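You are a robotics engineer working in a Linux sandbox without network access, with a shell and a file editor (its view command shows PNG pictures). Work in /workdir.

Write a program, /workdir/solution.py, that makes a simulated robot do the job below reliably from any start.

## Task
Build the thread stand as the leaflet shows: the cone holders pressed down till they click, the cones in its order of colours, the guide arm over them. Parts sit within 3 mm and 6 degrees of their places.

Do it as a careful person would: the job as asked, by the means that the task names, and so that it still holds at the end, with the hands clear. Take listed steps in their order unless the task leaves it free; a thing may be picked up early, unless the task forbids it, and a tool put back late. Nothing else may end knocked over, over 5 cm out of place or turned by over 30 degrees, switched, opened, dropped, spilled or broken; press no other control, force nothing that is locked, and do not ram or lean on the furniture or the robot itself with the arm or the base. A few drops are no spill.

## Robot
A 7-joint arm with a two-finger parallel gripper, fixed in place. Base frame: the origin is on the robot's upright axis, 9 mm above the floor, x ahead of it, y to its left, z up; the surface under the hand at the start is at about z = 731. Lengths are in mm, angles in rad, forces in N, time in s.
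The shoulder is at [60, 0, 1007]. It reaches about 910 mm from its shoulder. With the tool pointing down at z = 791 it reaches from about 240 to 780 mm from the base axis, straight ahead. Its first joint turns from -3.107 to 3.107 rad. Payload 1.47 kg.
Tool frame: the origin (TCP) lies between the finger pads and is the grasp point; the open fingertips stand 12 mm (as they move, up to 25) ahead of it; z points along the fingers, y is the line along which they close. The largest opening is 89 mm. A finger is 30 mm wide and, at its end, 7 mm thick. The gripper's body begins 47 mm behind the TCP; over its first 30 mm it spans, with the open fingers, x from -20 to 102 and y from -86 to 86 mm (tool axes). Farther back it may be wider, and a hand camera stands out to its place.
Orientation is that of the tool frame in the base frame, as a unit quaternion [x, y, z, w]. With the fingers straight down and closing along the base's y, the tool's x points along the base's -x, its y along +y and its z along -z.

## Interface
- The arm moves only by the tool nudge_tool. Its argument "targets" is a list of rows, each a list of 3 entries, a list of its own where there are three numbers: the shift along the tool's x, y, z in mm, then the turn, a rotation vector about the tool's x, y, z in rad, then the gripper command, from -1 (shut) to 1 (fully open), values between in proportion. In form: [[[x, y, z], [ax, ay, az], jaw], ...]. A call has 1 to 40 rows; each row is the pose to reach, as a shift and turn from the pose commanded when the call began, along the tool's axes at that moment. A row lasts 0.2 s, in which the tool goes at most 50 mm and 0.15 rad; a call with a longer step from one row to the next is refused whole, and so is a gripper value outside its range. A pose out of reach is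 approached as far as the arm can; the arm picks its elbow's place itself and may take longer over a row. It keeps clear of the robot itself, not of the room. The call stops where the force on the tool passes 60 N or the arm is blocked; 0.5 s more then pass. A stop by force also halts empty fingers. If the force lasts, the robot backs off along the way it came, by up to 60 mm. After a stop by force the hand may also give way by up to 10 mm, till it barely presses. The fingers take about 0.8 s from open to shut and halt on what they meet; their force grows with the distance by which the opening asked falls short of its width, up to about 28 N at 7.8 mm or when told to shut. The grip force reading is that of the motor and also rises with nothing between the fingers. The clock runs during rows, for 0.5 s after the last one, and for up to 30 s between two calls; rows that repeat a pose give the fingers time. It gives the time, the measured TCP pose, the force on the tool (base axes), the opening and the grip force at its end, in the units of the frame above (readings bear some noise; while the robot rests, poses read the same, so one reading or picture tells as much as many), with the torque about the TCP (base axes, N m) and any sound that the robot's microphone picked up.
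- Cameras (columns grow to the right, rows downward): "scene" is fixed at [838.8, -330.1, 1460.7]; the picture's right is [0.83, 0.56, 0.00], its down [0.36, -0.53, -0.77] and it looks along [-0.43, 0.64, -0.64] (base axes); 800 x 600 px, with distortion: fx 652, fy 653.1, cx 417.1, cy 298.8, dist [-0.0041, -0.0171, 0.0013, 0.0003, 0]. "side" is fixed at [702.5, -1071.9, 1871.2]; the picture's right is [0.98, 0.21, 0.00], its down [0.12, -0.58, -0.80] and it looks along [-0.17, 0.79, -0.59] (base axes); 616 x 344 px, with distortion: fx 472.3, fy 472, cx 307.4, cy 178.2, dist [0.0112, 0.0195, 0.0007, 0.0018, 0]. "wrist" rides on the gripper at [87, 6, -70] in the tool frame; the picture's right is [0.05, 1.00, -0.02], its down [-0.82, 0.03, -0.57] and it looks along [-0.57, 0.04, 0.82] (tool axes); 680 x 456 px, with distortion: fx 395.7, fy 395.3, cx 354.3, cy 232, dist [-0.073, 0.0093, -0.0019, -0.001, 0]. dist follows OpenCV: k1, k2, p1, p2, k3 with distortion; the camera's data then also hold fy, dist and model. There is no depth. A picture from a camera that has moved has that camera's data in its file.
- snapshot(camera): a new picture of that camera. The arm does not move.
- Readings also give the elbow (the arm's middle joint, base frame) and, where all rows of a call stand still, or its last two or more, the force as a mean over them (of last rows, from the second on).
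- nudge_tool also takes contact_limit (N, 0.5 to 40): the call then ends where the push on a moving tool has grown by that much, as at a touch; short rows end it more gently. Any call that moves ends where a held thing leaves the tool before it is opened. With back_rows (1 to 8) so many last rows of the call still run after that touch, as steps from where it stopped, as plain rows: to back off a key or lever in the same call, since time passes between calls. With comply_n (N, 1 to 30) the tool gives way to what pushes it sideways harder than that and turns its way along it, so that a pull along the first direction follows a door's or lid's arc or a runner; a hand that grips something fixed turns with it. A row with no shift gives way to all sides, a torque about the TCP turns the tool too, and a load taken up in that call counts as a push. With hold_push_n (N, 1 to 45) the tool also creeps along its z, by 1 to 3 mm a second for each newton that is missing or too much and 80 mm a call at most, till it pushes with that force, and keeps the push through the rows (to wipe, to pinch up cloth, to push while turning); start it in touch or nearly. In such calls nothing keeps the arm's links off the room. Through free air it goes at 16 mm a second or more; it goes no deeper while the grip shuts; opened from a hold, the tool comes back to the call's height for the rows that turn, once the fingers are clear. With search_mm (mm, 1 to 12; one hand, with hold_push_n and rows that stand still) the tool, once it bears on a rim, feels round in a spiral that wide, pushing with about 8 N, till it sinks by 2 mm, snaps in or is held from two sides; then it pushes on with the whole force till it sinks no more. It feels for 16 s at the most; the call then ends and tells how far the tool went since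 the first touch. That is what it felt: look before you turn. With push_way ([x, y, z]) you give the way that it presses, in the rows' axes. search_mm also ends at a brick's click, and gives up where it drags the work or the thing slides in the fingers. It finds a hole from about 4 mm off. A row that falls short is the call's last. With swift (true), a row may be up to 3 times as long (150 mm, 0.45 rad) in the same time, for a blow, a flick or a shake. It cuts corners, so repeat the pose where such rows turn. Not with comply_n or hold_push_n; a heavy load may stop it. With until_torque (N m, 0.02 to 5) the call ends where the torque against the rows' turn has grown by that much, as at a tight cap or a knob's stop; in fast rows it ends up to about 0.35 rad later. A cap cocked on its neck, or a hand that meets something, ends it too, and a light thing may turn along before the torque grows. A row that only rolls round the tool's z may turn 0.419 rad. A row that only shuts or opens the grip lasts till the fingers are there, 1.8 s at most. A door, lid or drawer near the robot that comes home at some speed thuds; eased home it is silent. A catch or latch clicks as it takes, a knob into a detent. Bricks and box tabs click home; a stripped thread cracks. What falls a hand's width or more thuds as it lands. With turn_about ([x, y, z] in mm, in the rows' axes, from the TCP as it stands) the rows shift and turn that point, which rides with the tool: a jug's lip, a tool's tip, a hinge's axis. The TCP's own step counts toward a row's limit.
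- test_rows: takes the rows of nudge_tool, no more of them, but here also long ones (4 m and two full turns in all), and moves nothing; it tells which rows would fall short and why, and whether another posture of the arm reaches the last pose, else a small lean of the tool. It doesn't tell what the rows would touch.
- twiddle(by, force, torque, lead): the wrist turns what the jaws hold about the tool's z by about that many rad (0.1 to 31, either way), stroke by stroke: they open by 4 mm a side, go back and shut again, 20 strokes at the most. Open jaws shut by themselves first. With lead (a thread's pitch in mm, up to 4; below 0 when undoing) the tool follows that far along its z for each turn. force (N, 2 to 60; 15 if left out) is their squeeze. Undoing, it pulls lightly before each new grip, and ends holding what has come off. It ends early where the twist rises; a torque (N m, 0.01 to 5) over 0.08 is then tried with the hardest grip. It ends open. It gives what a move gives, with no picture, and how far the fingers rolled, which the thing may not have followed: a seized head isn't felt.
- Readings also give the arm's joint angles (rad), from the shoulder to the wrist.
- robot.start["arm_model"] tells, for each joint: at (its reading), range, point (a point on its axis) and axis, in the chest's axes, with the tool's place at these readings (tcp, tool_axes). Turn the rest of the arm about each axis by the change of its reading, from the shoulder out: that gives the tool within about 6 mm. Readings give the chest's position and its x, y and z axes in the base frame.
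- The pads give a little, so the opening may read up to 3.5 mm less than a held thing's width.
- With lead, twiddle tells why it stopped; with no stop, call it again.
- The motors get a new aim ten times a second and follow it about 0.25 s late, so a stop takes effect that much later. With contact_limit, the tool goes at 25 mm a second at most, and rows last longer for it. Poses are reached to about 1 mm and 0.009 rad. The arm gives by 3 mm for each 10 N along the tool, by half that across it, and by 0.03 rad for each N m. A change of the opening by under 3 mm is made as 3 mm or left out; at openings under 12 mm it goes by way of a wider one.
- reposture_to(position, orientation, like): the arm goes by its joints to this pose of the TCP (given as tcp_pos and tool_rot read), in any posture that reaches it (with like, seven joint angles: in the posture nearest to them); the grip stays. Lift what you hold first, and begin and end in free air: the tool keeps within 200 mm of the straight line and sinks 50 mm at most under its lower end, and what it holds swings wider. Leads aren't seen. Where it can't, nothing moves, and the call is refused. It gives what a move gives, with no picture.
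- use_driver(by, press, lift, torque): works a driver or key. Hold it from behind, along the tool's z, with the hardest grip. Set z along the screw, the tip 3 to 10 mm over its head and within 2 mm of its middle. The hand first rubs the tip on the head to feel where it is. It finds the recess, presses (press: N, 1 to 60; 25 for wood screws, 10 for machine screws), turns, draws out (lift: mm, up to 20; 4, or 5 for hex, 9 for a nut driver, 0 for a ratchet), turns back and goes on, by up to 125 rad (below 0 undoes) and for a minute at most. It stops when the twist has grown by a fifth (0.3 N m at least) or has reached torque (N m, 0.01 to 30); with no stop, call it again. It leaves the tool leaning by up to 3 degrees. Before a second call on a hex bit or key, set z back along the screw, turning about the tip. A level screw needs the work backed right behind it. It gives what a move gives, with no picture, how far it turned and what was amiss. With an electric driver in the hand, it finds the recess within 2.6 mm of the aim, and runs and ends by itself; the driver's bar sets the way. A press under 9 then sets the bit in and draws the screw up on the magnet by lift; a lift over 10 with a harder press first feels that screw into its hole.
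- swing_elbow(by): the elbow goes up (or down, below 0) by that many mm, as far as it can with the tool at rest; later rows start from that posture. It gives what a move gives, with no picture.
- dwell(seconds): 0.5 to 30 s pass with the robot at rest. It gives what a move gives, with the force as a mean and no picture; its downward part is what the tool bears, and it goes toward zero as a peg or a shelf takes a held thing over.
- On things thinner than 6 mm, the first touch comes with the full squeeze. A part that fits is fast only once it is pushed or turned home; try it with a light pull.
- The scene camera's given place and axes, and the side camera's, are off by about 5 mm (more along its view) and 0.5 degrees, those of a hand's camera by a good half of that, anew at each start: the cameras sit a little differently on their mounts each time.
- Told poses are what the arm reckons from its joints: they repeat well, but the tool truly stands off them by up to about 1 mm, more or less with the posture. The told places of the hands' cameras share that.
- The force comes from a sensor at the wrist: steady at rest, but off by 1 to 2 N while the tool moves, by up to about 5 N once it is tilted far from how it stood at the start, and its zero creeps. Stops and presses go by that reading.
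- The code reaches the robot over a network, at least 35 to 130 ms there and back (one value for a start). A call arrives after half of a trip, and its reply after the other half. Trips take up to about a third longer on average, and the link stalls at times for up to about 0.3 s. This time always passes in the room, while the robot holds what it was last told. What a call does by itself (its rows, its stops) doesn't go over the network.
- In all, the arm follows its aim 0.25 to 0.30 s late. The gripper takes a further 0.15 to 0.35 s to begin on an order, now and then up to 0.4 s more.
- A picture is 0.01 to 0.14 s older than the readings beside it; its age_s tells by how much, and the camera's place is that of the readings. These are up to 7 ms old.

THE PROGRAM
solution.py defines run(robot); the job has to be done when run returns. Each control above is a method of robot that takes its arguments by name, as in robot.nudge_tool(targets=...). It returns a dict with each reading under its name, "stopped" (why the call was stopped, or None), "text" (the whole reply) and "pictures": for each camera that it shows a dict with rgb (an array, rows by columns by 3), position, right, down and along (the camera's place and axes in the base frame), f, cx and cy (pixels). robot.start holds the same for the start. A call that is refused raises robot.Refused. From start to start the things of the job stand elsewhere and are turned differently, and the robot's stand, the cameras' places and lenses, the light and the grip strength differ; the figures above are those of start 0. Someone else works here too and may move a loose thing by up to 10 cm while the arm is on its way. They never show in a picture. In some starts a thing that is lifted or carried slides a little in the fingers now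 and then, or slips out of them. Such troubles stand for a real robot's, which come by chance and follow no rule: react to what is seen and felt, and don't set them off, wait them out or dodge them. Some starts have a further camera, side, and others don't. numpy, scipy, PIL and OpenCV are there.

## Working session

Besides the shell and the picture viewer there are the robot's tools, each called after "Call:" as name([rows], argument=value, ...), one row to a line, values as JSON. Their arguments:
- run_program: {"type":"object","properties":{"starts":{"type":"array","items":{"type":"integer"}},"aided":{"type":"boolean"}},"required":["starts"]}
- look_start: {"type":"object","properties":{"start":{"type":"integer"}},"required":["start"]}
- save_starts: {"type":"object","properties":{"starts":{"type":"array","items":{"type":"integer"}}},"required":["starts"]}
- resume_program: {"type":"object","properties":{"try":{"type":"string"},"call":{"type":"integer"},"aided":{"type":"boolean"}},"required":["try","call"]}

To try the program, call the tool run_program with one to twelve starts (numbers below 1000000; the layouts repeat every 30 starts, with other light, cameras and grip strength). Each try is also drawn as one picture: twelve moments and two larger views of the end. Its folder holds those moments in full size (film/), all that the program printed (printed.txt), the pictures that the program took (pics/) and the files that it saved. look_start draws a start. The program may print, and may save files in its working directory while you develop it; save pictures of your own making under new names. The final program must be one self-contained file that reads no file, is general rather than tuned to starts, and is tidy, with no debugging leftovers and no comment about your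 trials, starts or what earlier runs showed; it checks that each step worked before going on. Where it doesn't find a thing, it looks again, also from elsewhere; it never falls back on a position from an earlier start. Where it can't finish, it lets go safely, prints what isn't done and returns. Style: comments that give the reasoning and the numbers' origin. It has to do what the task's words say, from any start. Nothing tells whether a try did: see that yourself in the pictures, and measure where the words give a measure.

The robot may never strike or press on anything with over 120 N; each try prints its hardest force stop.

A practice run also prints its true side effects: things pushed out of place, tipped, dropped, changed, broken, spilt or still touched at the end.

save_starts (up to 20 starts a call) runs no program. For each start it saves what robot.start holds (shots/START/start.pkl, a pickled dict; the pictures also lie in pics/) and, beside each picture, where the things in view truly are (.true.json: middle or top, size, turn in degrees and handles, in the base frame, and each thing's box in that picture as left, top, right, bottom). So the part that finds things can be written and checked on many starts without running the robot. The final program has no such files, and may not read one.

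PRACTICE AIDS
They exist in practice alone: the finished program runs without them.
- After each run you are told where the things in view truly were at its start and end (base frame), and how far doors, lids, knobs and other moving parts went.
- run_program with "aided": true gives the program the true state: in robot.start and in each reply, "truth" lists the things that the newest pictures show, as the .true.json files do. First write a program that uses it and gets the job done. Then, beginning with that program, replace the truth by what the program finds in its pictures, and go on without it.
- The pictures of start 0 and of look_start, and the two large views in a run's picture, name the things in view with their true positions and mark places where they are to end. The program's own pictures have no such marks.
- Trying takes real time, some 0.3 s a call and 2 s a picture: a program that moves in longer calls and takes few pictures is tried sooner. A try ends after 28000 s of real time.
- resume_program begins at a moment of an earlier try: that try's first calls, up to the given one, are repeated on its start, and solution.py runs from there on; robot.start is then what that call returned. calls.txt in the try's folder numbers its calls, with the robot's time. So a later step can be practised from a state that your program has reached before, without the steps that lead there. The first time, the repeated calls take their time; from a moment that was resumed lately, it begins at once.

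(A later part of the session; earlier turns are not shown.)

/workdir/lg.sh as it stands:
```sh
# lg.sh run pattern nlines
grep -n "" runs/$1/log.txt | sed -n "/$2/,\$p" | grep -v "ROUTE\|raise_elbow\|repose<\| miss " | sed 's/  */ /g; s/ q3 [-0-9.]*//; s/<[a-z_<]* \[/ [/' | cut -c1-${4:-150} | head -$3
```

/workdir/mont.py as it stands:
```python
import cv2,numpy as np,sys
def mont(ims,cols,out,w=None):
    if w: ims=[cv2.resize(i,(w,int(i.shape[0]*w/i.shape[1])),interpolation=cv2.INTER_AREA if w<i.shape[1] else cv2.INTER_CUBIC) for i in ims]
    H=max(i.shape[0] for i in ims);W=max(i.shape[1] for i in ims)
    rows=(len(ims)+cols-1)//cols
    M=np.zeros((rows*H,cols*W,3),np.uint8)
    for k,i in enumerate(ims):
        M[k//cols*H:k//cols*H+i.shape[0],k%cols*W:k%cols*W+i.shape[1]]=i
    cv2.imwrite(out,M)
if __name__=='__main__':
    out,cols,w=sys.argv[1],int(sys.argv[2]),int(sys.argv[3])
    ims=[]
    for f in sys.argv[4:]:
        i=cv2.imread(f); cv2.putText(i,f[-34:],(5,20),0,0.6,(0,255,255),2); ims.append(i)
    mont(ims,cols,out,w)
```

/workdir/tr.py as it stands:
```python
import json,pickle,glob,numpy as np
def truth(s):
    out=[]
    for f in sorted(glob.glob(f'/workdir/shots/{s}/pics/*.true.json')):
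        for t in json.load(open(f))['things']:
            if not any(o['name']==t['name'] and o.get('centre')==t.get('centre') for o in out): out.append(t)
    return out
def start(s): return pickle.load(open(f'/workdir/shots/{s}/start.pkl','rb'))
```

```bash
cd /workdir && grep -n "" runs/023_start23/log.txt | sed -n 895,950p | grep -v "ROUTE\|raise_elbow\|repose<\| miss " | sed 's/  */ /g; s/ q3 [-0-9.]*//; s/<[a-z_<]* \[/ [/' | cut -c1-150; python3 off.py 023_start23 "[129]" 1 900
```

```text
895: 975.6 lower [521.5 252.6 907.4] F [-0.9 -1.5 1.2] op 14.0 28.3/1.3 1254 stopped in row 13: the force on the tool changed by 
896:OVER SEAT [ 0.51 -0.32 0.92] 0
897: 977.3 grip [521.5 252.6 907.4] F [-0.9 -1.7 0.8] op 26.0 0.0/1.3 1254 
898: 980.3 glide [ 521.3 252.2 1133.5] F [-0.7 -1.6 0.6] op 26.0 0.1/1.2 1293 
900: 985.0 glide [ 519.5 263.5 1078.9] F [-0.8 -0.4 0.4] op 88.4 0.0/-0.1 1293 
901: VIEW 115 is_seated<mount
902:BASE [-0.83 -2.07 0. ] 0.029 0.231
903:PLACED mast [-2.43 5.74 -0.84] 0.076 0.851 None
904:MAST first [ -6.09 58.33 254.18] 0.605
905:===== guide 0
907: 989.2 glide [632.6 501.7 911.8] F [-0.8 -0.4 0.4] op 88.4 0.1/-0.3 1102 
909: VIEW 116 pick<mount
910:SIGHT guide [639.53 506.26 749.1 ] [0.31 0.41 0. ] yaw -87.187 tilt 0.0 sup 0.884 col 0.806
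911:GRASP guide [766.33 0.72 785.55 -0.19 0.23 0.67] 2.136 41.563
913: 991.5 glide [637. 505.4 822.8] F [-0.9 -0.4 0.4] op 42.0 0.1/-0.3 1079 
915: 993.9 lower [636.1 505. 785.4] F [-0.8 -0.3 0.6] op 42.0 0.1/-0.3 1067 
916: VIEW 117 pick<mount
917:SIGHT guide [639.71 506.23 749.1 ] [ 0.19 -0.03 0. ] yaw -87.173 tilt 0.0 sup 0.827 col 0.82
918: 995.9 grip [636. 505.1 785.7] F [-0.7 -0.4 0.7] op 23.6 27.5/-0.3 1067 
919:GRIP 23.614 23.6 27.5
921: 1002.8 glide [ 427.3 273.2 1055.6] F [-0.6 -0.5 0.2] op 23.6 27.5/-0.2 1303 
922: 1004.2 glide [ 414.1 245.6 1058.4] F [-0.7 -0.4 0.2] op 54.0 0.0/-0.2 1299 {'heard': 'thud'} 
923:DROP [ 414.1 245.6 1058.4]
924:PRINT guide arm: dropped
925: 1005.5 grip [ 414. 246. 1058.4] F [-0.8 -0.4 0.3] op 54.0 0.0/-0.2 1299 
926: 1007.3 glide [ 414.1 245.8 1099.3] F [-0.8 -0.5 0.3] op 54.0 0.0/-0.1 1299 
928: 1010.1 glide [ 299.4 203.3 1078.7] F [-0.6 -0.6 0.4] op 88.8 0.0/-0.1 1163 
929: VIEW 118 look_round<seek<recover<mount
931: 1012.7 glide [ 442. 148.3 1079. ] F [-0.7 -0.5 0.4] op 88.8 0.1/-0.2 1276 
932: VIEW 119 look_round<seek<recover<mount
934: 1015.2 glide [ 411. 324.5 1078.6] F [-0.7 -0.6 0.3] op 88.8 0.1/-0.0 1304 
935: VIEW 120 look_round<seek<recover<mount
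936:STAND MOVED [458.54 239.39 749.1 ]
937: anew fit_level 0.708 [383.62 252.47 764.37] 0.0 0.705 False
938: anew fit_level 0.699 [385.72 252.17 756.44] 2.752 0.652 False
939: anew fit_level 0.643 [383.62 252.38 764.37] 0.0 0.706 False
940: anew fit_level 0.639 [383.63 252.4 764.37] 0.0 0.705 False
941: anew fit_level 0.633 [385.71 252.25 756.44] 2.752 0.651 False
942: anew fit_level 0.621 [385.72 252.27 756.44] 2.752 0.651 False
943: anew fit_propped 0.708 [381.42 252.26 771.84] 0.199 0.851 True
944: anew fit_propped 0.699 [386.46 252.18 760.11] 2.737 0.675 False
945: anew fit_propped 0.643 [381.42 252.25 771.84] 0.199 0.85 True
946: anew fit_propped 0.639 [381.42 252.26 771.89] 0.2 0.851 True
947: anew fit_propped 0.633 [386.37 252.18 759.77] 2.737 0.685 False
948:ANEW guide (array([381.42, 252.26, 771.89]), 0.19976600768258773)
949:TRUE ((381, 252, 772), 12)
```

View /workdir/v/a.png

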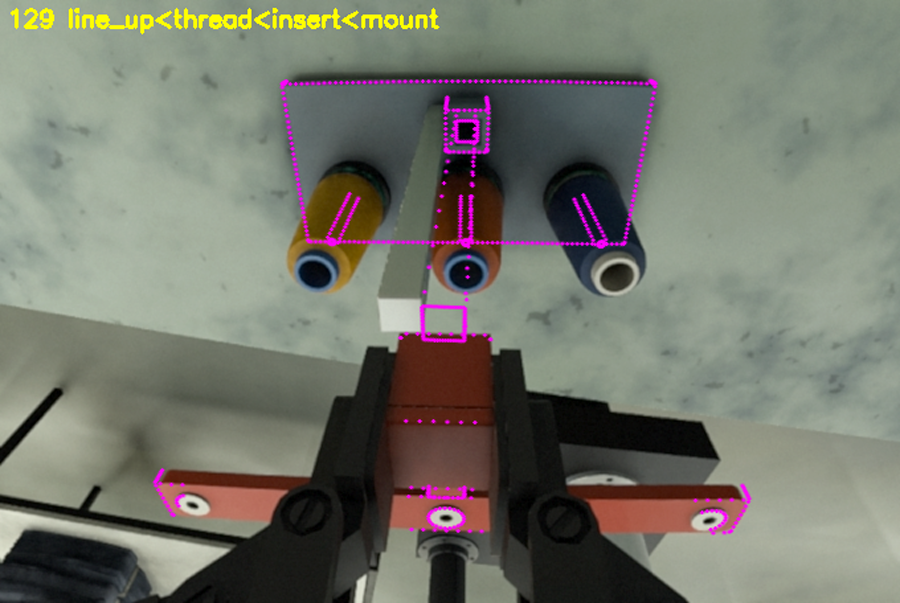

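```bash
cd /workdir && grep -n "" runs/023_start23/log.txt | sed -n 856,896p | grep -v "ROUTE\|raise_elbow\|repose<\| miss " | sed 's/  */ /g; s/ q3 [-0-9.]*//; s/<[a-z_<]* \[/ [/' | cut -c1-150; python3 off.py 023_start23 "[112,113,114,115]" 2 600
```

```text
856:ANEW mast (array([590.66, 173.09, 768.52]), 1.4725977028684467)
857:TRUE ((591, 173, 766), 85)
859: 933.3 glide [574. 177.9 916.5] F [-0.7 -0.3 0.6] op 88.8 0.0/-0.4 1280 
860: VIEW 110 pick<mount
861:SIGHT mast [711.32 140.06 756.48] [ 2.15 -0.66 0.06] yaw 74.856 tilt 1.474 sup 0.696 col None
862:GRASP mast [545.53 0.33 783.27 -0.32 0.13 0.22] 4.815 34.25
864: 936.7 glide [575.8 177.9 834.5] F [-0.9 -0.4 0.5] op 34.8 0.0/-0.5 1261 
865: 939.5 lower [575.8 178.6 783.6] F [-0.9 -0.3 0.4] op 34.8 0.0/-0.5 1243 
866: VIEW 111 pick<mount
867:SIGHT mast [711.58 140.3 756.65] [0.26 0.24 0.18] yaw 74.657 tilt 1.465 sup 0.859 col None
868: 941.5 grip [576. 184.2 784.8] F [0.6 7.9 0.4] op 18.8 27.6/-0.5 1242 
869:GRIP 13.113 18.8 27.6
871: 948.3 glide [521.6 249.4 967.2] F [-0.8 -1.4 -0.1] op 14.0 27.3/1.2 1276 
872: VIEW 112 line_up<thread<insert<mount
873:TAPER 4.259 [ 0.77 -3.29 -0. ] 0.805
874: 950.3 glide [521.5 250.4 949.5] F [-0.8 -1.5 -0.1] op 14.0 28.4/1.3 1268 
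875: 952.4 lower [522. 250.6 946.8] F [-0.8 -1.6 1.2] op 14.0 27.9/1.3 1266 stopped in row 7: the force on the tool changed by a
876:RIM 2.621 [0. 0. 0.]
877: 954.0 glide [521.5 250.5 961.4] F [-0.7 -1.5 -0.3] op 14.0 27.3/1.3 1270 
879: 956.4 glide [520.9 250.4 966.6] F [-0.8 -1.4 -0.1] op 14.0 27.6/1.3 1271 
881: VIEW 113 line_up<thread<insert<mount
882:TAPER 2.377 [ 0.44 -1.35 0. ] 0.775
883: 959.4 glide [521.9 248. 949.3] F [-0.9 -1.5 0. ] op 14.0 27.5/1.3 1267 
884: 961.4 lower [522.2 247.7 946.8] F [-0.9 -1.5 1.5] op 14.0 27.7/1.3 1267 stopped in row 7: the force on the tool changed by a
885:RIM 2.621 [2.5 0. 0. ]
886: 963.1 glide [522. 248. 962.1] F [-0.9 -1.6 -0.1] op 14.0 27.9/1.3 1271 
888: 965.5 glide [521.4 250.1 965.8] F [-0.8 -1.4 -0.1] op 14.0 28.2/1.3 1271 
890: VIEW 114 line_up<thread<insert<mount
891:TAPER 1.758 [ 0.53 -1.97 0. ] 0.785
892: 968.4 glide [520.2 252.7 948.9] F [-0.9 -1.7 -0.3] op 14.0 28.3/1.3 1268 
893: 971.0 lower [521. 253.1 933.5] F [-0.8 -1.5 -0.1] op 14.0 27.8/1.3 1263 
894: 972.5 lower [520.9 253.2 914. ] F [-0.8 -1.6 -0.2] op 14.0 27.8/1.3 1255 
895: 975.6 lower [521.5 252.6 907.4] F [-0.9 -1.5 1.2] op 14.0 28.3/1.3 1254 stopped in row 13: the force on the tool changed by 
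896:OVER SEAT [ 0.51 -0.32 0.92] 0
```

View /workdir/v/a.png

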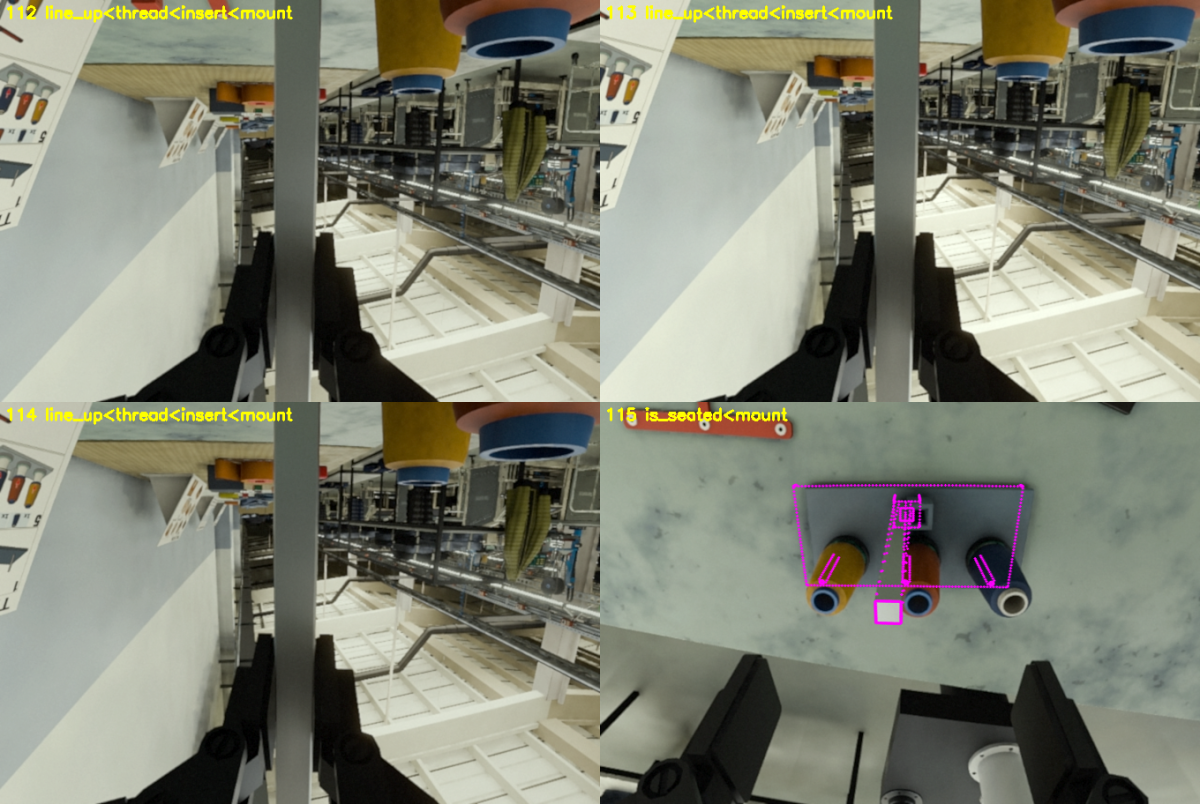

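```bash
cd /workdir && cat src/25_fit.py src/30_parts.py
```

```text
def varied(body, step, axes):
    """The body shifted by step[:3], turned by step[3:6] (both in these axes), grown by step[6]."""
    pose = Pose(body.pose.p + axes @ step[:3], turn(axes @ step[3:6]) @ body.pose.R)
    return Body(body.kind, pose, body.scale + step[6], body.shape)


def refine(body, views, slack, others=(), axes=np.eye(3), reaches=(5, 3, 2, 2),
           mount=None, guides=None):
    """Least-squares fit of the body's edges to the pictures' edges.

    slack is how far each entry of the step in varied() may be off, 0 for what is known. Six
    more entries free the camera's mount, which is then corrected in place. guides, one body for
    each picture, tell where to look for the edges in the first round.
    """
    slack = np.array(slack, float)
    free, step = np.flatnonzero(slack), np.zeros(len(slack))
    if mount is not None:
        step[7:] = mount

    def misses(step, matches):
        trial = varied(body, step, axes)
        for view in views if mount is not None else ():
            view.remount(step[7:])
        return np.concatenate([np.sum((view.project(trial.world(edges[:, :3])) - seen) * across, 1)
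                               for view, (edges, seen, across, _) in zip(views, matches)])

    for reach in reaches:
        matches = [match_edges(guide, view, others, reach) for view, guide
                   in zip(views, guides or [varied(body, step, axes)] * len(views))]
        outlier, guides = 10 if guides else reach / 3, None
        strength = np.concatenate([m[3] for m in matches])
        for _ in range(3):
            miss = misses(step, matches)
            slopes = np.column_stack([misses(step + 1e-3 * slack * (np.arange(len(step)) == i),
                                             matches) - miss for i in free]) / 1e-3
            # Neighbouring points err together, so each counts as good to 2 px only.
            weighted = slopes.T * strength / (1 + (miss / outlier) ** 2) / 4
            step[free] -= slack[free] * np.linalg.solve(
                weighted @ slopes + np.eye(len(free)), weighted @ miss + step[free] / slack[free])
        misses(step, matches)
    if mount is not None:
        mount[:] = step[7:]
    return varied(body, step, axes)


def support(body, views, others=()):
    """The share of the body's visible edges that the pictures show within about a pixel."""
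    votes = [np.zeros(3)]
    for view in views:
        edges, seen, _, weight = match_edges(body, view, others, 2.5)
        miss = norm(view.project(body.world(edges[:, :3])) - seen)
        votes.append(weight * np.exp(-0.5 * miss ** 2))
    return np.concatenate(votes).mean()


def best_of(trials, views, others=()):
    return max(trials, key=lambda body: support(body, views, others))


def in_the_way(body, views, others):
    """Those of the others that may hide the body, or would if it stood 20 mm off."""
    points = body.world(np.vstack(body.shape.skin))[::3]
    return [o for o in others if any(o.hides(points, v.camera.p, 20.0).any() for v in views)]


def edge_likeness(view, pixels, along, blur):
    """How much each row of pixels looks like an edge that runs the given way, 0 to 1."""
    if blur not in view.slopes:
        view.slopes[blur] = np.gradient(cv2.GaussianBlur(view.tone, (0, 0), blur), axis=(0, 1))
    slope_y, slope_x = view.slopes[blur]
    edge = blur * norm(sample(slope_x, pixels) * along[..., 1:]
                       - sample(slope_y, pixels) * along[..., :1])
    return (edge / (edge + 0.3)).mean(axis=1)


def scan(body, views, turns, shifts, others=(), pivot=None, blur=1.5, keep=4):
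    """Try every turn with every shift; the few bodies whose edges lie best on the pictures'."""
    pivot = body.pose.p if pivot is None else pivot
    turned = [body.moved(Pose(pivot + R @ (body.pose.p - pivot), R @ body.pose.R)) for R in turns]
    score = np.zeros((len(turns), len(shifts)))
    for view, (i, trial) in itertools.product(views, enumerate(turned)):
        edges = trial.edges_in(view, others)
        if len(edges):
            pixels = view.project(trial.world(edges[:, :3]) + shifts[:, None])
            score[i] += edge_likeness(view, pixels, trial.trace(view, edges)[1], blur)
    best = []
    for _ in range(keep):
        i, j = np.unravel_index(score.argmax(), score.shape)
        best.append(turned[i].moved(turned[i].pose.shifted(shifts[j])))
        score[max(i - 1, 0):i + 2, norm(shifts - shifts[j]) < 2.5] = 0
    return best


# ---------------------------------------------------------------- the parts
# Measured from close pictures, in mm, for a base 260 mm long. A set differs from these by one
# common factor, which is measured on its base. A part's origin is under its hole, on its foot.

PLATE_TOP, PIN_TOP, PIN_PITCH = 11.6, 90.5, 86.7
SOCKET_Y, SOCKET_TOP = 59.7, 50.1       # the socket stands behind the middle pin
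DISH_FLOOR, MAST_HALF = 4.3, 6.4
REST_HALF, REST_FLOOR, REST_TOP = 38.5, 7.6, 34.7
CONES = ("gold", "rust", "navy")
HEIGHT = {"dish": 10.5, "cushion": 9.6, "holder": 40.4, "mast": 241.0, "guide": 29.8,
          **dict.fromkeys(CONES, 104.0)}
COUNT = {"dish": 3, "cushion": 3, "holder": 3, "gold": 1, "rust": 1, "navy": 1,
         "guide": 1, "rest": 1, "mast": 1}
NAME = {"dish": "dish", "cushion": "cushion", "holder": "cone holder", "mast": "mast",
        "rest": "mast's rest", "guide": "guide arm", **{c: c + " cone" for c in CONES}}
# The height of each part's foot over the bench when it is in its place.
SEAT = {"dish": 13.3, "cushion": 17.6, "holder": 27.3, "mast": 13.3, **dict.fromkeys(CONES, 27.0)}
CAP_DEPTH = 24.0                        # how far the mast goes into the guide arm's cap
PAGE_WIDTH, PAGE_HEIGHT, PAGE_SLOPE = 420.0, 306.0, np.radians(60.0)   # the same for all sets


def make_shapes():
    base = Shape().box(-130, 130, -41.4, 83.7, 0, PLATE_TOP)
    base.box(-13.6, 13.6, SOCKET_Y - 13.6, SOCKET_Y + 13.6, PLATE_TOP, SOCKET_TOP, 8)
    base.frame(-6.8, 6.8, SOCKET_Y - 6.8, SOCKET_Y + 6.8, SOCKET_TOP - 0.3, 8)
    guide = Shape().box(-11.5, 11.5, -11.5, 11.5, 0, HEIGHT["guide"])
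    guide.frame(-11.5, 11.5, -11.5, 11.5, 0)
    guide.box(-98.2, 98.2, -SOCKET_Y - 9.6, -SOCKET_Y + 9.6, 0, 5.8)
    guide.box(-5.8, 5.8, -SOCKET_Y + 9.6, -11.5, 0, 5.8)
    for x in (-PIN_PITCH, 0, PIN_PITCH):
        base.cone(3.7, PLATE_TOP, 3.7, PIN_TOP - 0.1, x).ring(1.9, PIN_TOP, x)
        guide.ring(5.9, 7.2, x, -SOCKET_Y)
    cone = Shape().cone(21, 0, 27, 11).cone(27, 11, 19.3, 95.2).cone(13.3, 95.2, 12.6, 104)
    cone.ring(27, 11).ring(19.3, 95.2).ring(12.6, 104).ring(9.8, 104)
    dish = Shape().cone(28.7, 0, 28.7, 10.5).ring(28.7, 0).ring(28.7, 10.5).ring(26, 10.5)
    dish.ring(4.3, 0).ring(4.3, DISH_FLOOR)
    upturned = copy.copy(dish)
    dish.solids = Shape().cone(28.7, 0, 28.7, DISH_FLOOR).solids    # one can look into it
    square = (-MAST_HALF, MAST_HALF) * 2
    fallen = Shape().box(*square, 0, HEIGHT["mast"], 5).frame(*square, 0, 5)
    for x, y in lattice(square[:2], square[:2]):
        fallen.line((x, y, 0), (x, y, HEIGHT["mast"]), 24)
    return {
        "dish": dish, "base": base, "guide": guide, **dict.fromkeys(CONES, cone),
        "upturned dish": upturned, "fallen mast": fallen,
        "cushion": Shape().cone(24.9, 0, 24.9, 9.6).ring(24.9, 0).ring(24.9, 9.6).ring(4.4, 9.6),
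        "holder": Shape().cone(19.3, 0, 15, 40.4).ring(19.3, 0).ring(15, 40.4).ring(4.1, 40.4),
        "mast": Shape().box(*square, 0, HEIGHT["mast"], 16),
        "rest": Shape().box(-REST_HALF, REST_HALF, -REST_HALF, REST_HALF, 0, REST_FLOOR)
                       .box(-13, 13, -13, 13, REST_FLOOR, REST_TOP, 1),
        "leaflet": Shape().box(-PAGE_WIDTH / 2, PAGE_WIDTH / 2, 0, PAGE_HEIGHT, -2, 0),
    }


def squashed(shape, share):
    """The shape as it looks when the fingers have squeezed it to this share of its width."""
    narrow = copy.copy(shape)
    narrow.edges = shape.edges * [1, share, 1, 1, share, 1]
    narrow.solids = [planes / [1, share, 1, 1] for planes in shape.solids]
    narrow.corners = [corners * [1, share, 1] for corners in shape.corners]
    return narrow


SHAPES = make_shapes()
PAINT = {"dish": "black", "rest": "black", "cushion": "teal", "holder": "white", "base": "slate",
         "gold": "gold", "rust": "red", "guide": "red", "navy": "navy"}
SYMMETRY = {"base": np.pi, "guide": 2 * np.pi, "rest": np.pi / 2, "mast": np.pi / 2}


# ---------------------------------------------------------------- finding parts by their colour

def ramp(value, low, high):
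    return np.clip((value - low) / (high - low), 0, 1)


def tints(view):
    """Per pixel the logarithms of red/green, of blue/green and of green."""
    logs = np.log(cv2.GaussianBlur(view.rgb.astype(np.float32), (0, 0), 1.2) + 6)
    return np.dstack([logs[..., 0] - logs[..., 1], logs[..., 2] - logs[..., 1], logs[..., 1]])


def bench_tint(views, middle):
    """The commonest tint round the middle of the work, which is that of the bench top."""
    points = middle + lattice(span(300, 6), span(300, 6), [0])
    values = []
    for view in views:
        pixels = view.project(points)
        values.append(sample(tints(view), pixels[view.inside(pixels)])[:, :2])
    values = np.vstack(values)
    # The top is greener than the floor and the leaflet, so the search begins on the green side.
    tint = np.median(values[values.sum(axis=1) < np.median(values.sum(axis=1))], axis=0)
    for _ in range(5):
        tint = np.median(values[norm(values - tint) < 0.05], axis=0)
    return tint


def paints(view, tint):
    """For each paint a map, 0 to 1, of where it shows.

    All is relative to the bench top, which takes out the light and the camera's cast. The
    limits lie between the paints' measured ranges.
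    """
    values = tints(view)
    off = norm(values[..., :2] - tint)
    bench = np.median(values[(off < max(0.04, np.percentile(off, 3)))], axis=0)
    red, blue, light = np.moveaxis(values - bench, 2, 0)
    cool = blue - red
    warm = ramp(-cool, 0.45, 0.85)
    yellow = ramp((1 - np.exp(blue)) / np.maximum(np.exp(red) - np.exp(blue), 0.05), 0.40, 0.50)
    teal = ramp(-red - 2 * blue, 0.0, 0.12) * ramp(-red, 0.07, 0.16)
    navy = ramp(cool, 0.28, 0.45) * ramp(-light, 0.45, 0.85) * (1 - teal)
    # White is less green than the bench; its lit side is lighter, its shaded side yellower.
    white = ramp(red + 0.12 * np.maximum(light, 0) - 0.3 * np.minimum(blue, 0), 0.025, 0.055)
    white *= ramp(light, -0.9, -0.5) * ramp(cool, -0.5, -0.3) * ramp(-cool, -0.14, -0.06)
    maps = {
        "black": ramp(-light, 0.35, 0.75) * ramp(-cool, -0.20, -0.10) * ramp(cool, -0.6, -0.35),
        "slate": ramp(cool, 0.07, 0.16) * ramp(-light, -0.1, 0.1) * (1 - teal) * (1 - navy / 2),
        "teal": teal, "navy": navy, "gold": warm * yellow, "red": warm * (1 - yellow),
        "white": white, "bench": 1 - ramp(off, 0.035, 0.07),
    }
    return {name: value.astype(np.float32) for name, value in maps.items()}


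def slide_onto(body, view, paint, pad):
    """Slide the body over the bench to where its silhouette is fullest of its paint and the
    band round it emptiest. paint is the map padded by pad px. Gives (score, body)."""
    pixels = view.project(body.corners())
    reach = int(np.clip(0.35 * np.ptp(pixels, axis=0).max(), 8, 60))
    band = max(3, reach // 5)
    low = np.floor(pixels.min(axis=0)).astype(int) - band - 1
    high = np.ceil(pixels.max(axis=0)).astype(int) + band + 1
    if np.any(low - reach < -pad) or np.any(high + reach > view.size + pad):
        return 0.0, body
    layers = []
    for corners in body.shape.corners:
        hull = cv2.convexHull((8 * (view.project(body.world(corners)) - low)).astype(np.int32))
        layers.append(cv2.fillConvexPoly(np.zeros((high - low)[::-1], np.uint8), hull, 1, shift=3))
    inner = np.max(layers, axis=0)
    outer = cv2.dilate(inner, cv2.getStructuringElement(cv2.MORPH_ELLIPSE, (2 * band + 1,) * 2))
    outer -= inner
    if body.kind in CONES:
        inner -= layers[-1]     # the tube's end has another colour than the thread
    template = (inner / max(inner.sum(), 1) - 0.8 * outer / outer.sum()).astype(np.float32)
    (x0, y0), (x1, y1) = low - reach + pad, high + reach + pad
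    _, score, _, at = cv2.minMaxLoc(cv2.matchTemplate(paint[y0:y1, x0:x1], template, cv2.TM_CCORR))
    middle = body.middle()
    there = view.hit(view.rays(view.project(middle) + np.array(at) - reach), middle[2])[0]
    return score, body.moved(body.pose.shifted(there - middle))


def spot(view, model, yaws, wanted, others=()):
    """Where the picture may show this model, turned by any of the yaws: [(score, body)].

    wanted(point) limits the search. The model's pose gives its height and how it lies.
    """
    pad, paint = 400, view.paint[PAINT[model.kind]].copy()
    # What is hidden or outside the picture speaks neither for a part nor against it.
    hidden = cv2.dilate(np.max([b.silhouette(view) for b in
                                [fingers(view.tool, view.opening), *others]], axis=0),
                        np.ones((9, 9))) > 0
    paint[hidden] = 0
    height = model.middle()[2]
    girth = {"guide": 25, "base": 150}.get(model.kind, 40)
    sigma = 0.25 * girth * view.focal[0] / max(view.camera.p[2] - height, 100)
    soft = cv2.GaussianBlur(cv2.resize(paint, None, fx=0.25, fy=0.25, interpolation=cv2.INTER_AREA),
                            (0, 0), sigma / 4)
    peaks = (soft >= cv2.dilate(soft, np.ones((2 * int(sigma / 4) + 3,) * 2))) & (soft > 0.3)
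    seeds = np.argwhere(peaks)[np.argsort(-soft[peaks])][:, ::-1] * 4 + 1.5
    paint[hidden] = 0.4
    paint = np.pad(paint, pad, constant_values=0.4)
    found = []
    for seed in view.hit(view.rays(seeds), height) if len(seeds) else ():
        if not wanted(seed) or any(s > 0.6 and b.distance(seed[None])[0] < 15 for s, b in found):
            continue
        trials = []
        for yaw in yaws:
            body = model.moved(Pose(model.pose.p, about_z(yaw) @ model.pose.R))
            trials.append(slide_onto(body.moved(body.pose.shifted(seed - body.middle())),
                                     view, paint, pad))
        # A second slide, now that the silhouette is drawn from the right viewpoint.
        trials = sorted(trials, key=lambda t: -t[0])[:4]
        found.append(max((slide_onto(b, view, paint, pad) for _, b in trials), key=lambda t: t[0]))
    return sorted([(s, b) for s, b in found if s > 0.35 and wanted(b.middle())],
                  key=lambda t: -t[0])
```

```bash
cd /workdir && grep -n "" runs/023_start13/log.txt | sed -n '638,672p;785,800p' | grep -v "ROUTE\|raise_elbow\|repose<\| miss \|look_round" | sed 's/  */ /g; s/ q3 [-0-9.]*//; s/<[a-z_<]* \[/ [/' | cut -c1-150; cat src/50_bench.py
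```

```text
638:ANEW holder (array([541.3 , -94.83, 761.81]), 1.5179148302288612)
639:TRUE ((537, -97, 763), 97)
641: 621.7 glide [539.8 -92.9 898.8] F [-0.5 0.9 0.1] op 88.8 0.0/0.1 1243 
642: VIEW 84 pick<mount
643:SIGHT holder [ 563.24 -107.25 760.73] [ 5.33 -2.41 -0.06] yaw -127.932 tilt 1.52 sup 0.386 col None
644:GRASP holder [494.28 -0.19 781.12 0.14 -0.27 0.47] 5.883 51.26
646: 623.8 glide [545.7 -93.1 822. ] F [-0.5 0.6 0.1] op 50.9 0.1/0.1 1245 
647: 626.1 lower [545.1 -93.7 798.1] F [-0.1 0.6 -0.1] op 50.9 0.1/0.1 1237 stopped in row 7: the force on the tool changed by a
648:PRINT cone holder: the fingers met something on their way down
649: 627.3 grip [545.3 -93.7 798.6] F [-0.4 0.7 -0.1] op 50.9 0.0/0.1 1238 
650: 629.5 glide [545.1 -92.4 898.4] F [-0.6 0.5 0. ] op 50.9 0.1/0.1 1262 
660: share gold [0.95518374, 0.59679514, 0.81263727]
661: share navy [0.6241187, 0.51155347, 0.69403744]
663: 654.2 glide [546. -93.5 897.4] F [-0.6 0.5 0.3] op 88.8 0.1/0.1 1263 
664: VIEW 88 pick<mount
665:SIGHT holder [ 561.88 -107.77 760.76] [-1.36 -0.52 0.03] yaw -134.599 tilt 1.528 sup 0.4 col None
666:GRASP holder [495.39 -0.19 781.69 0.25 -0.37 0.59] 6.63 51.26
668: 656.6 glide [546.8 -93.1 823.4] F [-0.5 0.8 0.1] op 50.9 0.0/0.2 1226 
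669: 658.8 lower [546.5 -93.9 796.6] F [-0.5 1. -0.1] op 50.9 0.2/0.2 1218 stopped in row 8: the force on the tool changed by a
670:PRINT cone holder: the fingers met something on their way down
671: 660.0 grip [546.6 -92.6 796.9] F [-0.4 0.8 -0.1] op 50.9 0.0/0.2 1218 
672: 662.2 glide [546.5 -92.4 899.2] F [-0.6 0.7 0.1] op 50.9 0.0/0.2 1244 
787: share navy [0.723086, 0.4679863, 0.68506664]
789: 848.0 glide [554.2 -80. 894.6] F [-0.3 0.1 0.1] op 88.8 0.1/-0.0 1285 
790: VIEW 112 pick<mount
791:SIGHT holder [570.17 -98.18 760.24] [-0.76 -0.39 -0.15] yaw -141.651 tilt 1.538 sup 0.377 col None
792:GRASP holder [504.48 -0.16 778.81 0.1 -0.11 0.74] 3.952 51.26
794: 850.3 glide [557.7 -82.1 821. ] F [-0.4 0.3 0. ] op 50.9 0.1/0.0 1257 
795: 852.7 lower [557.9 -82.2 778.6] F [-0.5 0.4 0. ] op 50.9 0.0/0.0 1243 
796: VIEW 113 pick<mount
797:SIGHT holder [572.11 -96.88 760.23] [ 1.95 1.3 -0.01] yaw -134.703 tilt 1.546 sup 0.267 col None
798:PRINT cone holder: the picture doesn't show the cone holder as it was thought to lie
799: 854.1 grip [558. -82.2 779. ] F [-0.4 0.3 0. ] op 50.9 0.1/0.0 1245 
800: 856.3 glide [558.1 -82.5 896.7] F [-0.3 0.2 -0.2] op 50.9 0.0/0.1 1275 
# ---------------------------------------------------------------- what stands where on the bench

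def yaws_of(kind):
    return np.arange(0, SYMMETRY.get(kind, 0.01), np.pi / 24)


def find_top(views, middle):
    """The outline of the bench top, as far as the pictures show it."""
    x, y = np.meshgrid(span(900, 5), span(900, 5))
    points = middle + np.dstack([x, y, 0 * x])
    votes, looks = np.zeros((2,) + x.shape)
    for view in views:
        pixels = view.project(points)
        free = 1 - cv2.dilate(fingers(view.tool, view.opening).silhouette(view), np.ones((9, 9)))
        looks += sample(free, pixels)
        votes += sample(free * view.paint["bench"], pixels)
    # Opening removes the patches of floor that have a like tint.
    mask = cv2.morphologyEx((votes > 0.85 * looks).astype(np.uint8), cv2.MORPH_OPEN, np.ones((5, 5)))
    _, labels, stats, _ = cv2.connectedComponentsWithStats(mask)
    # The things on it may cut the top in pieces.
    areas = stats[1:, cv2.CC_STAT_AREA]
    top = np.isin(labels, 1 + np.flatnonzero(areas > 0.2 * areas.max()))
    return cv2.convexHull(points[top][:, :2].astype(np.float32))


def within(outline, point):
    """How far the point lies inside the outline."""
    return cv2.pointPolygonTest(outline, (float(point[0]), float(point[1])), True)


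def find_base(views, rough_z, wanted):
    """The base, which also gives the bench's height and the set's size; None if not seen."""
    found = [(score, body, view) for view in views for scale in (0.95, 1.02, 1.09, 1.16)
             for score, body in spot(view, Body("base", Pose([0, 0, rough_z]), scale),
                                     yaws_of("base"), wanted)]
    if not found:
        return None
    # The best picture is one that shows all of it, near its middle.
    _, base, view = max(found, key=lambda f: f[0] - norm(f[2].project(f[1].middle())
                                                         - f[2].centre) / 1500)
    # The silhouette fits both ways round; the edges of pins and socket tell which is right.
    trials = [refine(trial, [view], [8, 8, 0, 0, 0, 0.1, 0.05], reaches=(6, 4, 3, 2))
              for half in (0, np.pi)
              for trial in scan(base, [view], [about_z(half + a) for a in span(0.09, 0.03)],
                                lattice(span(8, 2), span(8, 2), [0]), pivot=base.middle(),
                                blur=2.5, keep=2)]
    base = max(trials, key=lambda b: support(b, [view]))
    # One picture can't tell near and small from far and large; the others can.
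    eye = view.camera.p
    trials = [Body("base", Pose(eye + k * (base.pose.p - eye), base.pose.R), k * base.scale)
              for k in 1 + span(0.07, 0.005)]
    base = max(trials, key=lambda b: support(b, views))
    base = refine(base, views, [8, 8, 8, 0, 0, 0.05, 0.03])
    return base if support(base, views) > 0.3 else None


def track(body, view, others=(), shift=4.0, spin=0.0):
    """The body fitted afresh, as it stands on the bench within this shift and turn."""
    grid, others = span(shift, min(1.5, shift / 3)), in_the_way(body, [view], others)
    turns = [about_z(a) for a in span(spin, 0.02)]
    trials = scan(body, [view], turns, lattice(grid, grid, [0]), others, body.middle(), keep=3)
    slack = [2, 2, 0, 0, 0, 0.02 * (body.kind in SYMMETRY or spin > 0), 0]
    trials = [refine(b, [view], slack, others) for b in (body, *trials)]
    # A shadow's edge may fit as well as the part's; of like fits the nearer is the likelier.
    return max(trials, key=lambda b: support(b, [view], others)
               - 0.08 * norm(b.middle() - body.middle()) / shift)


def colour_share(body, view, others=()):
    """How much of the body's visible silhouette has its paint; None if little of it shows."""
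    if view.inside(view.project(body.corners())).mean() < 0.4:
        return None
    whole = body.silhouette(view) > 0
    shown = whole & (fingers(view.tool, view.opening).silhouette(view) == 0)
    for other in others:
        if other.hides(body.corners(), view.camera.p, -1.0).any():
            shown &= other.silhouette(view) == 0
    if shown.sum() <= 0.4 * whole.sum():
        return None
    return view.paint[PAINT[body.kind]][shown].mean()


def calibrate(base, views, mount):
    """Fit the base and the camera's mount together to pictures from several sides."""
    for depths, shift in ((span(24, 8), 16), (span(4, 4), 6)):
        # Each picture is first fitted alone, which tells its edges apart in spite of the mount.
        guides = []
        for view in views:
            sight = unit(base.middle() - view.camera.p)
            trials = [track(base.moved(base.pose.shifted(depth * sight)), view, (), shift, 0.02)
                      for depth in depths]
            guides.append(best_of([refine(b, [view], [6, 6, 6, 0.01, 0.01, 0.02, 0])
                                   for b in trials], [view]))
        # The task gives the mount's error as about 3 mm and 0.3 degrees.
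        slack = [10, 10, 10, 0, 0, 0.05, 0.03] + [3] * 3 + [0.005] * 3
        base = refine(base, views, slack, reaches=(2, 3, 2, 2), mount=mount, guides=guides)
    return base


def gather(views, model, wanted, others=()):
    """The places where several pictures agree on such a part: [(score, body)], the best first."""
    groups = []
    for score, body in sorted((hit for view in views
                               for hit in spot(view, model, yaws_of(model.kind), wanted, others)),
                              key=lambda hit: -hit[0]):
        group = next((g for g in groups if norm(g[1].middle() - body.middle()) < 20), None)
        if group is None:
            groups.append([[score], body])
        else:
            group[0].append(score)
    return sorted(((scores[0] + 0.1 * sum(s - 0.6 for s in scores[1:3] if s > 0.6), body)
                   for scores, body in groups), key=lambda hit: -hit[0])


def find_leaflet(views, near, yaw, coarse=True):
    """The leaflet, sought round this place and yaw as a page brighter than all beside it."""
    # Closing takes the print off the page.
    lights = [cv2.morphologyEx(np.log(cv2.GaussianBlur(v.rgb[..., 0].astype(np.float32), (0, 0), 1.5)
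                                      + 6), cv2.MORPH_CLOSE, np.ones((15, 15))) for v in views]
    half = PAGE_WIDTH / 2
    border = Shape().frame(-half, half, 0, PAGE_HEIGHT, 0, 9).edges
    inward = np.cross(UP, border[:, 3:])
    for reach, step, spin in [(260, 20, 0.8)] * coarse + [(30, 5, 0.15)]:
        places = near + lattice(span(reach, step), span(reach, step), [0])
        yaws = yaw + span(spin, step / 200)
        score, seen = np.zeros((2, len(yaws), len(places)))
        for i, (view, light) in itertools.product(range(len(yaws)), zip(views, lights)):
            R = about_z(yaws[i]) @ turn([PAGE_SLOPE, 0, 0])
            on, off = (view.project((border[:, :3] + side * step * inward) @ R.T + places[:, None])
                       for side in (0.8, -0.8))
            valid = view.inside(on) & view.inside(off)
            score[i] += (valid * np.tanh((sample(light, on) - sample(light, off)) / 0.2)).sum(1)
            seen[i] += valid.sum(1)
        score /= seen + 20
        i, j = np.unravel_index(score.argmax(), score.shape)
        yaw, near = yaws[i], places[j]
    if score.max() < 0.3:
        return None
    return Body("leaflet", Pose(near, about_z(yaw) @ turn([PAGE_SLOPE, 0, 0])))


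def read_leaflet(view, leaflet):
    """The cones' colours in step 5, from left to right with the socket behind; None if unclear."""
    # Step 5 is the first panel of the page's second row; these are its cones' middles, in mm.
    cones = np.array([[-178.0, 149, 0], [-155, 146, 0], [-132, 142, 0]])

    def colours(places, half):
        patch = lattice(span(half, half / 3), span(1.5 * half, half / 3), [0])
        pixels = view.project(leaflet.world(places[..., None, :] + patch))
        return np.median(sample(view.rgb, pixels), axis=-2)

    # Each of the inks is darker than the paper in one channel, which shows where they truly are.
    inks = colours(cones + lattice(span(9, 1.5), span(9, 1.5), [0])[:, None], 4)
    inks = inks[inks.min(axis=2).max(axis=1).argmin()] / np.maximum(colours(cones[1], 40), 1)
    navy = inks[:, 0].argmin()
    rust, gold = sorted({0, 1, 2} - {navy}, key=lambda i: inks[i, 1] / max(inks[i, 0], 0.01))
    warmth = inks[:, 0] - inks[:, 2]
    LOG("INKS", inks.ravel())
    if warmth[navy] > 0.06 or min(warmth[[rust, gold]]) < 0.12 or inks[gold, 1] < inks[rust, 1] + 0.07:
        return None
    return [{gold: "gold", rust: "rust", navy: "navy"}[i] for i in range(3)]


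def find_standing_mast(views, model, reach, others):
    """The mast upright within this reach of the model, on a plate or on the bench."""
    shifts = lattice(span(reach, 2), span(reach, 2), [0])
    for other in others:
        if other.kind in ("rest", "base"):
            plate = other.scale * (REST_FLOOR if other.kind == "rest" else PLATE_TOP)
            shifts[other.distance(model.pose.p + shifts + 3 * UP) < 0, 2] = plate
        else:
            shifts = shifts[other.distance(model.pose.p + shifts + 40 * UP) > 0]
    views = [v for v in views if v.inside(v.project(model.middle()))]
    if not views:
        return None
    # It mirrors the bench, so only its edges show it.
    trials = scan(model, views, [about_z(a) for a in span(0.65, 0.26)], shifts, keep=6)
    mast = best_of([refine(b, views, [2, 2, 0, 0, 0, 0.2, 0], others) for b in trials], views, others)
    LOG("STANDING", mast.pose.p, mast.pose.p - model.pose.p, np.degrees(mast.pose.yaw), support(mast, views, others))
    return mast


def swung_to_foot(mast, view):
    """The held mast, swung till its foot ends where the socket's dark hole begins to show."""
    across, steps = view.tool.R[:, 1], span(8, 0.25)
    points = mast.pose.p + lattice(MAST_HALF * mast.scale + steps, span(4, 1)) @ [np.cross(UP, across),
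                                                                           across]
    light = sample(view.tone, view.project(points)).reshape(len(steps), -1).mean(axis=1)
    fall = light[:-6] - light[6:]
    LOG("FOOT", steps[3:-3][fall.argmax()], fall.max())
    if fall.max() < 0.6:
        return mast
    arm = mast.pose.p - grip_point(mast)
    R = turn(steps[3:-3][fall.argmax()] / norm(arm) * across)
    return mast.moved(Pose(grip_point(mast) + R @ arm, R @ mast.pose.R))


def swung_by_taper(mast, view):
    """The mast that is held crosswise, swung till its sides taper as the picture shows."""
    point, across, square = grip_point(mast), view.tool.R[:, 1], (-MAST_HALF, MAST_HALF) * 2
    bar = Body("mast", Pose(point, mast.pose.R), mast.scale, Shape().box(*square, -110, 80, 100))
    seen = refine(bar, [view], [4, 1, 0, 0.01, 0.25, 0.02, 0], reaches=(8, 5, 3, 2, 2),
                  axes=np.column_stack([np.cross(across, UP), across, UP]))
    swing = turn_of(seen.pose.R @ bar.pose.R.T) @ across
    LOG("TAPER", np.degrees(swing), seen.pose.p - point, support(seen, [view]))
    # This is good to 2 degrees, and the fingers mostly keep it better than that.
    R = turn(swing * across * (abs(swing) > 0.05))
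    return mast.moved(Pose(point + R @ (mast.pose.p - point), R @ mast.pose.R))


def track_top(view, mast, others):
    """The mast in its socket, which lets it lean by a degree."""
    turns = [turn([a, b, 0]) for a, b in lattice(span(0.03, 0.005), span(0.03, 0.005))]
    others = in_the_way(mast, [view], others)
    trials = scan(mast, [view], turns, np.zeros((1, 3)), others, keep=8)
    return best_of([refine(b, [view], [0.5, 0.5, 0.5, 0.02, 0.02, 0.05, 0], others) for b in trials],
                   [view], others)


def ways_of_lying(model):
    """How a part that fell may come to rest: upright, on its side, or upside down."""
    # The taper tips a lying cone or holder by 6 degrees. Upside down, the guide arm rests on its
    # cap and on its bar, which makes 22 degrees.
    tilts = {"cushion": [0, np.pi / 2], "dish": [0, np.pi / 2], "rest": [0],
             "guide": [0, np.pi - 0.39]}.get(model.kind, [0, np.pi / 2 + 0.1, np.pi])
    ways = [laid(model.moved(Pose(R=turn([tilt, 0, 0]))), model.pose.p[2]) for tilt in tilts]
    return ways + [turned_over(ways[0])] * (model.kind == "dish")


def turned_over(dish):
    """The dish in the same place with its other face up."""
    pose = dish.pose @ Pose(HEIGHT["dish"] * dish.scale * UP, turn([np.pi, 0, 0]))
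    return Body("dish", pose, dish.scale, SHAPES["upturned dish" if pose.tilt > 1.6 else "dish"])


def laid(body, z):
    """The body moved up or down till its lowest point is at this height."""
    return body.moved(body.pose.shifted((z - body.corners()[:, 2].min()) * UP))


def fit_level(body, views, others):
    """The body fitted to the edges as it lies, by shifting and turning it on the bench."""
    spin = 0.15 * (body.kind in SYMMETRY or np.sin(body.pose.tilt) > 0.1)
    trials = scan(body, views, [about_z(a) for a in span(spin, 0.05)],
                  lattice(span(10, 2), span(10, 2), [0]), others, body.middle(), keep=3)
    return best_of([refine(b, views, [4, 4, 0, 0, 0, spin, 0], others) for b in trials],
                   views, others)


def fit_propped(body, views, others):
    """The body fitted where it rests on other things: tilted, and nearer to the first camera."""
    sight = unit(views[0].camera.p - body.middle())
    shifts = lattice(span(9, 3), span(9, 3), np.arange(0, 45, 4)) @ [[1, 0, 0], [0, 1, 0], sight]
    axes = body.pose.R if body.kind not in SYMMETRY else np.eye(3)
    turns = [turn(axes @ [a, b, 0]) for a, b in lattice(span(0.72, 0.18), span(0.72, 0.18))]
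    trials = scan(body, views, turns, shifts, (), body.middle(), blur=2.0, keep=6)
    return best_of([refine(b, views, [4, 4, 4, 0.15, 0.15, 0.15, 0], others) for b in trials],
                   views, others)


def at_rest(body, floor, others):
    """Whether the body could lie like this: in nothing, and on the bench or against something."""
    skin = body.world(np.vstack(body.shape.skin))
    heights = skin[:, 2] - floor
    gap = min(min(o.distance(skin).min(), body.distance(o.world(np.vstack(o.shape.skin))).min())
              for o in others)
    middle = body.middle()
    twin = any(o.kind == body.kind and norm(o.middle() - middle) < 7 for o in others)
    borne = heights.min() < 2 and norm(np.ptp(skin[heights < 2], axis=0)) > 8
    return heights.min() > -2.5 and gap > -4 and not twin and (gap < 5 or borne)


def find_anew(views, model, wanted, others):
    """A part that was moved or fell, however it lies; None if the pictures don't show it."""
    floor, hits = model.pose.p[2], []
    # It may lie on top of anything, so only what could pass for it is left out of the search.
    alike = [o for o in others if PAINT.get(o.kind, "white") == PAINT[model.kind]]
    for lying, view in itertools.product(ways_of_lying(model), views):
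        yaws = yaws_of("guide" if np.sin(lying.pose.tilt) > 0.1 else model.kind)
        hits += [(score, body, view) for score, body in spot(view, lying, yaws, wanted, alike)[:3]]
    hits.sort(key=lambda hit: -hit[0])
    best, merit = None, 0.43
    # Lying level is the likelier, so a propped fit has to be clearly the better one.
    for fit, count, handicap in ((fit_level, 10, 0.0), (fit_propped, 5, 0.06)):
        for _, body, view in hits[:count] if merit < 0.72 else ():
            showing = [view] + [v for v in views
                                if v is not view and v.inside(v.project(body.middle()))]
            near = in_the_way(body, showing, others)
            body = fit(body, showing, near)
            LOG("   anew", fit.__name__, _, body.middle(), body.pose.tilt, support(body, showing, near), at_rest(body, floor, others))
            # An upright dish shows all the edges of an upturned one, and its inner rim too.
            score = (support(body, showing, near) - handicap
                     - 0.2 * (body.shape is SHAPES["upturned dish"]))
            if score > merit and at_rest(body, floor, others):
                best, merit = body, score
    return best


def long_edges(view, wanted, floor, others):
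    """The picture's longest straight edges on the bench, as the lines of sight to their ends."""
    grey = np.clip(15 * view.tone.mean(axis=2), 0, 255).astype(np.uint8)
    known = np.zeros_like(grey)
    for body in (fingers(view.tool, view.opening), *others):
        mask = body.silhouette(view)
        inner = cv2.erode(mask, np.ones((9, 9))) * (body.kind == "base")
        known |= cv2.dilate(mask, np.ones((7, 7))) - inner
    lines = cv2.HoughLinesP(cv2.Canny(grey, 12, 30) * (1 - known), 1, np.pi / 360, 35,
                            minLineLength=45, maxLineGap=4)
    ends = sorted(np.reshape([] if lines is None else lines, (-1, 2, 2)),
                  key=lambda pair: -norm(pair[1] - pair[0]))
    return [rays for rays in map(view.rays, ends)
            if wanted(view.hit(rays, floor).mean(axis=0))][:14]


def find_fallen_mast(views, model, wanted, others):
    """The mast as it lies or leans, sought along long straight edges; None if there is none."""
    floor, half, length = model.pose.p[2], MAST_HALF * model.scale, HEIGHT["mast"] * model.scale
    trials = []
    for view in views:
        for rays in long_edges(view, wanted, floor, others):
            # The edge's ends may be at any heights, as long as one end of the mast is down.
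            heights = 2 * half + np.arange(0, 170, 3.0)
            a, b = (view.hit(rays[[i]], floor + lattice(heights, heights)[:, [i]]) for i in (0, 1))
            way, spare = unit(b - a), length - norm(b - a)
            lowest = np.minimum(a[:, 2], b[:, 2]) - spare * np.abs(way[:, 2]) - floor
            points = a[:, None] + np.linspace(0, 1, 16)[:, None] * (b - a)[:, None]
            score = 100.0 * ((lowest < 35) & (spare > -10))
            for other in views:
                pixels = other.project(points)
                score += edge_likeness(other, pixels, unit(pixels[:, -1:] - pixels[:, :1]), 1.5)
            for i in {0, score.argmax()}:
                side = unit(np.cross(UP, way[i]))
                R = np.column_stack([side, np.cross(way[i], side), way[i]])
                mast = Body("mast", Pose((a[i] + b[i] - length * way[i]) / 2, R), model.scale,
                            SHAPES["fallen mast"])
                shifts = lattice(span(2 * half, half / 3), [-half], span(abs(spare[i]) / 2 + 9, 3))
                trials += scan(mast, views, [np.eye(3)], shifts @ R.T, keep=1)
    trials.sort(key=lambda mast: -support(mast, views))
    trials = [refine(mast, views, [4, 4, 3, 0.02, 0.02, 0.03, 0], others) for mast in trials[:10]]
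    trials = [mast for mast in trials if at_rest(mast, floor, others)]
    [LOG("   fallen", m.middle(), m.pose.tilt, support(m, views, others)) for m in trials[:4]]
    return best_of(trials, views, others) if trials else None
```

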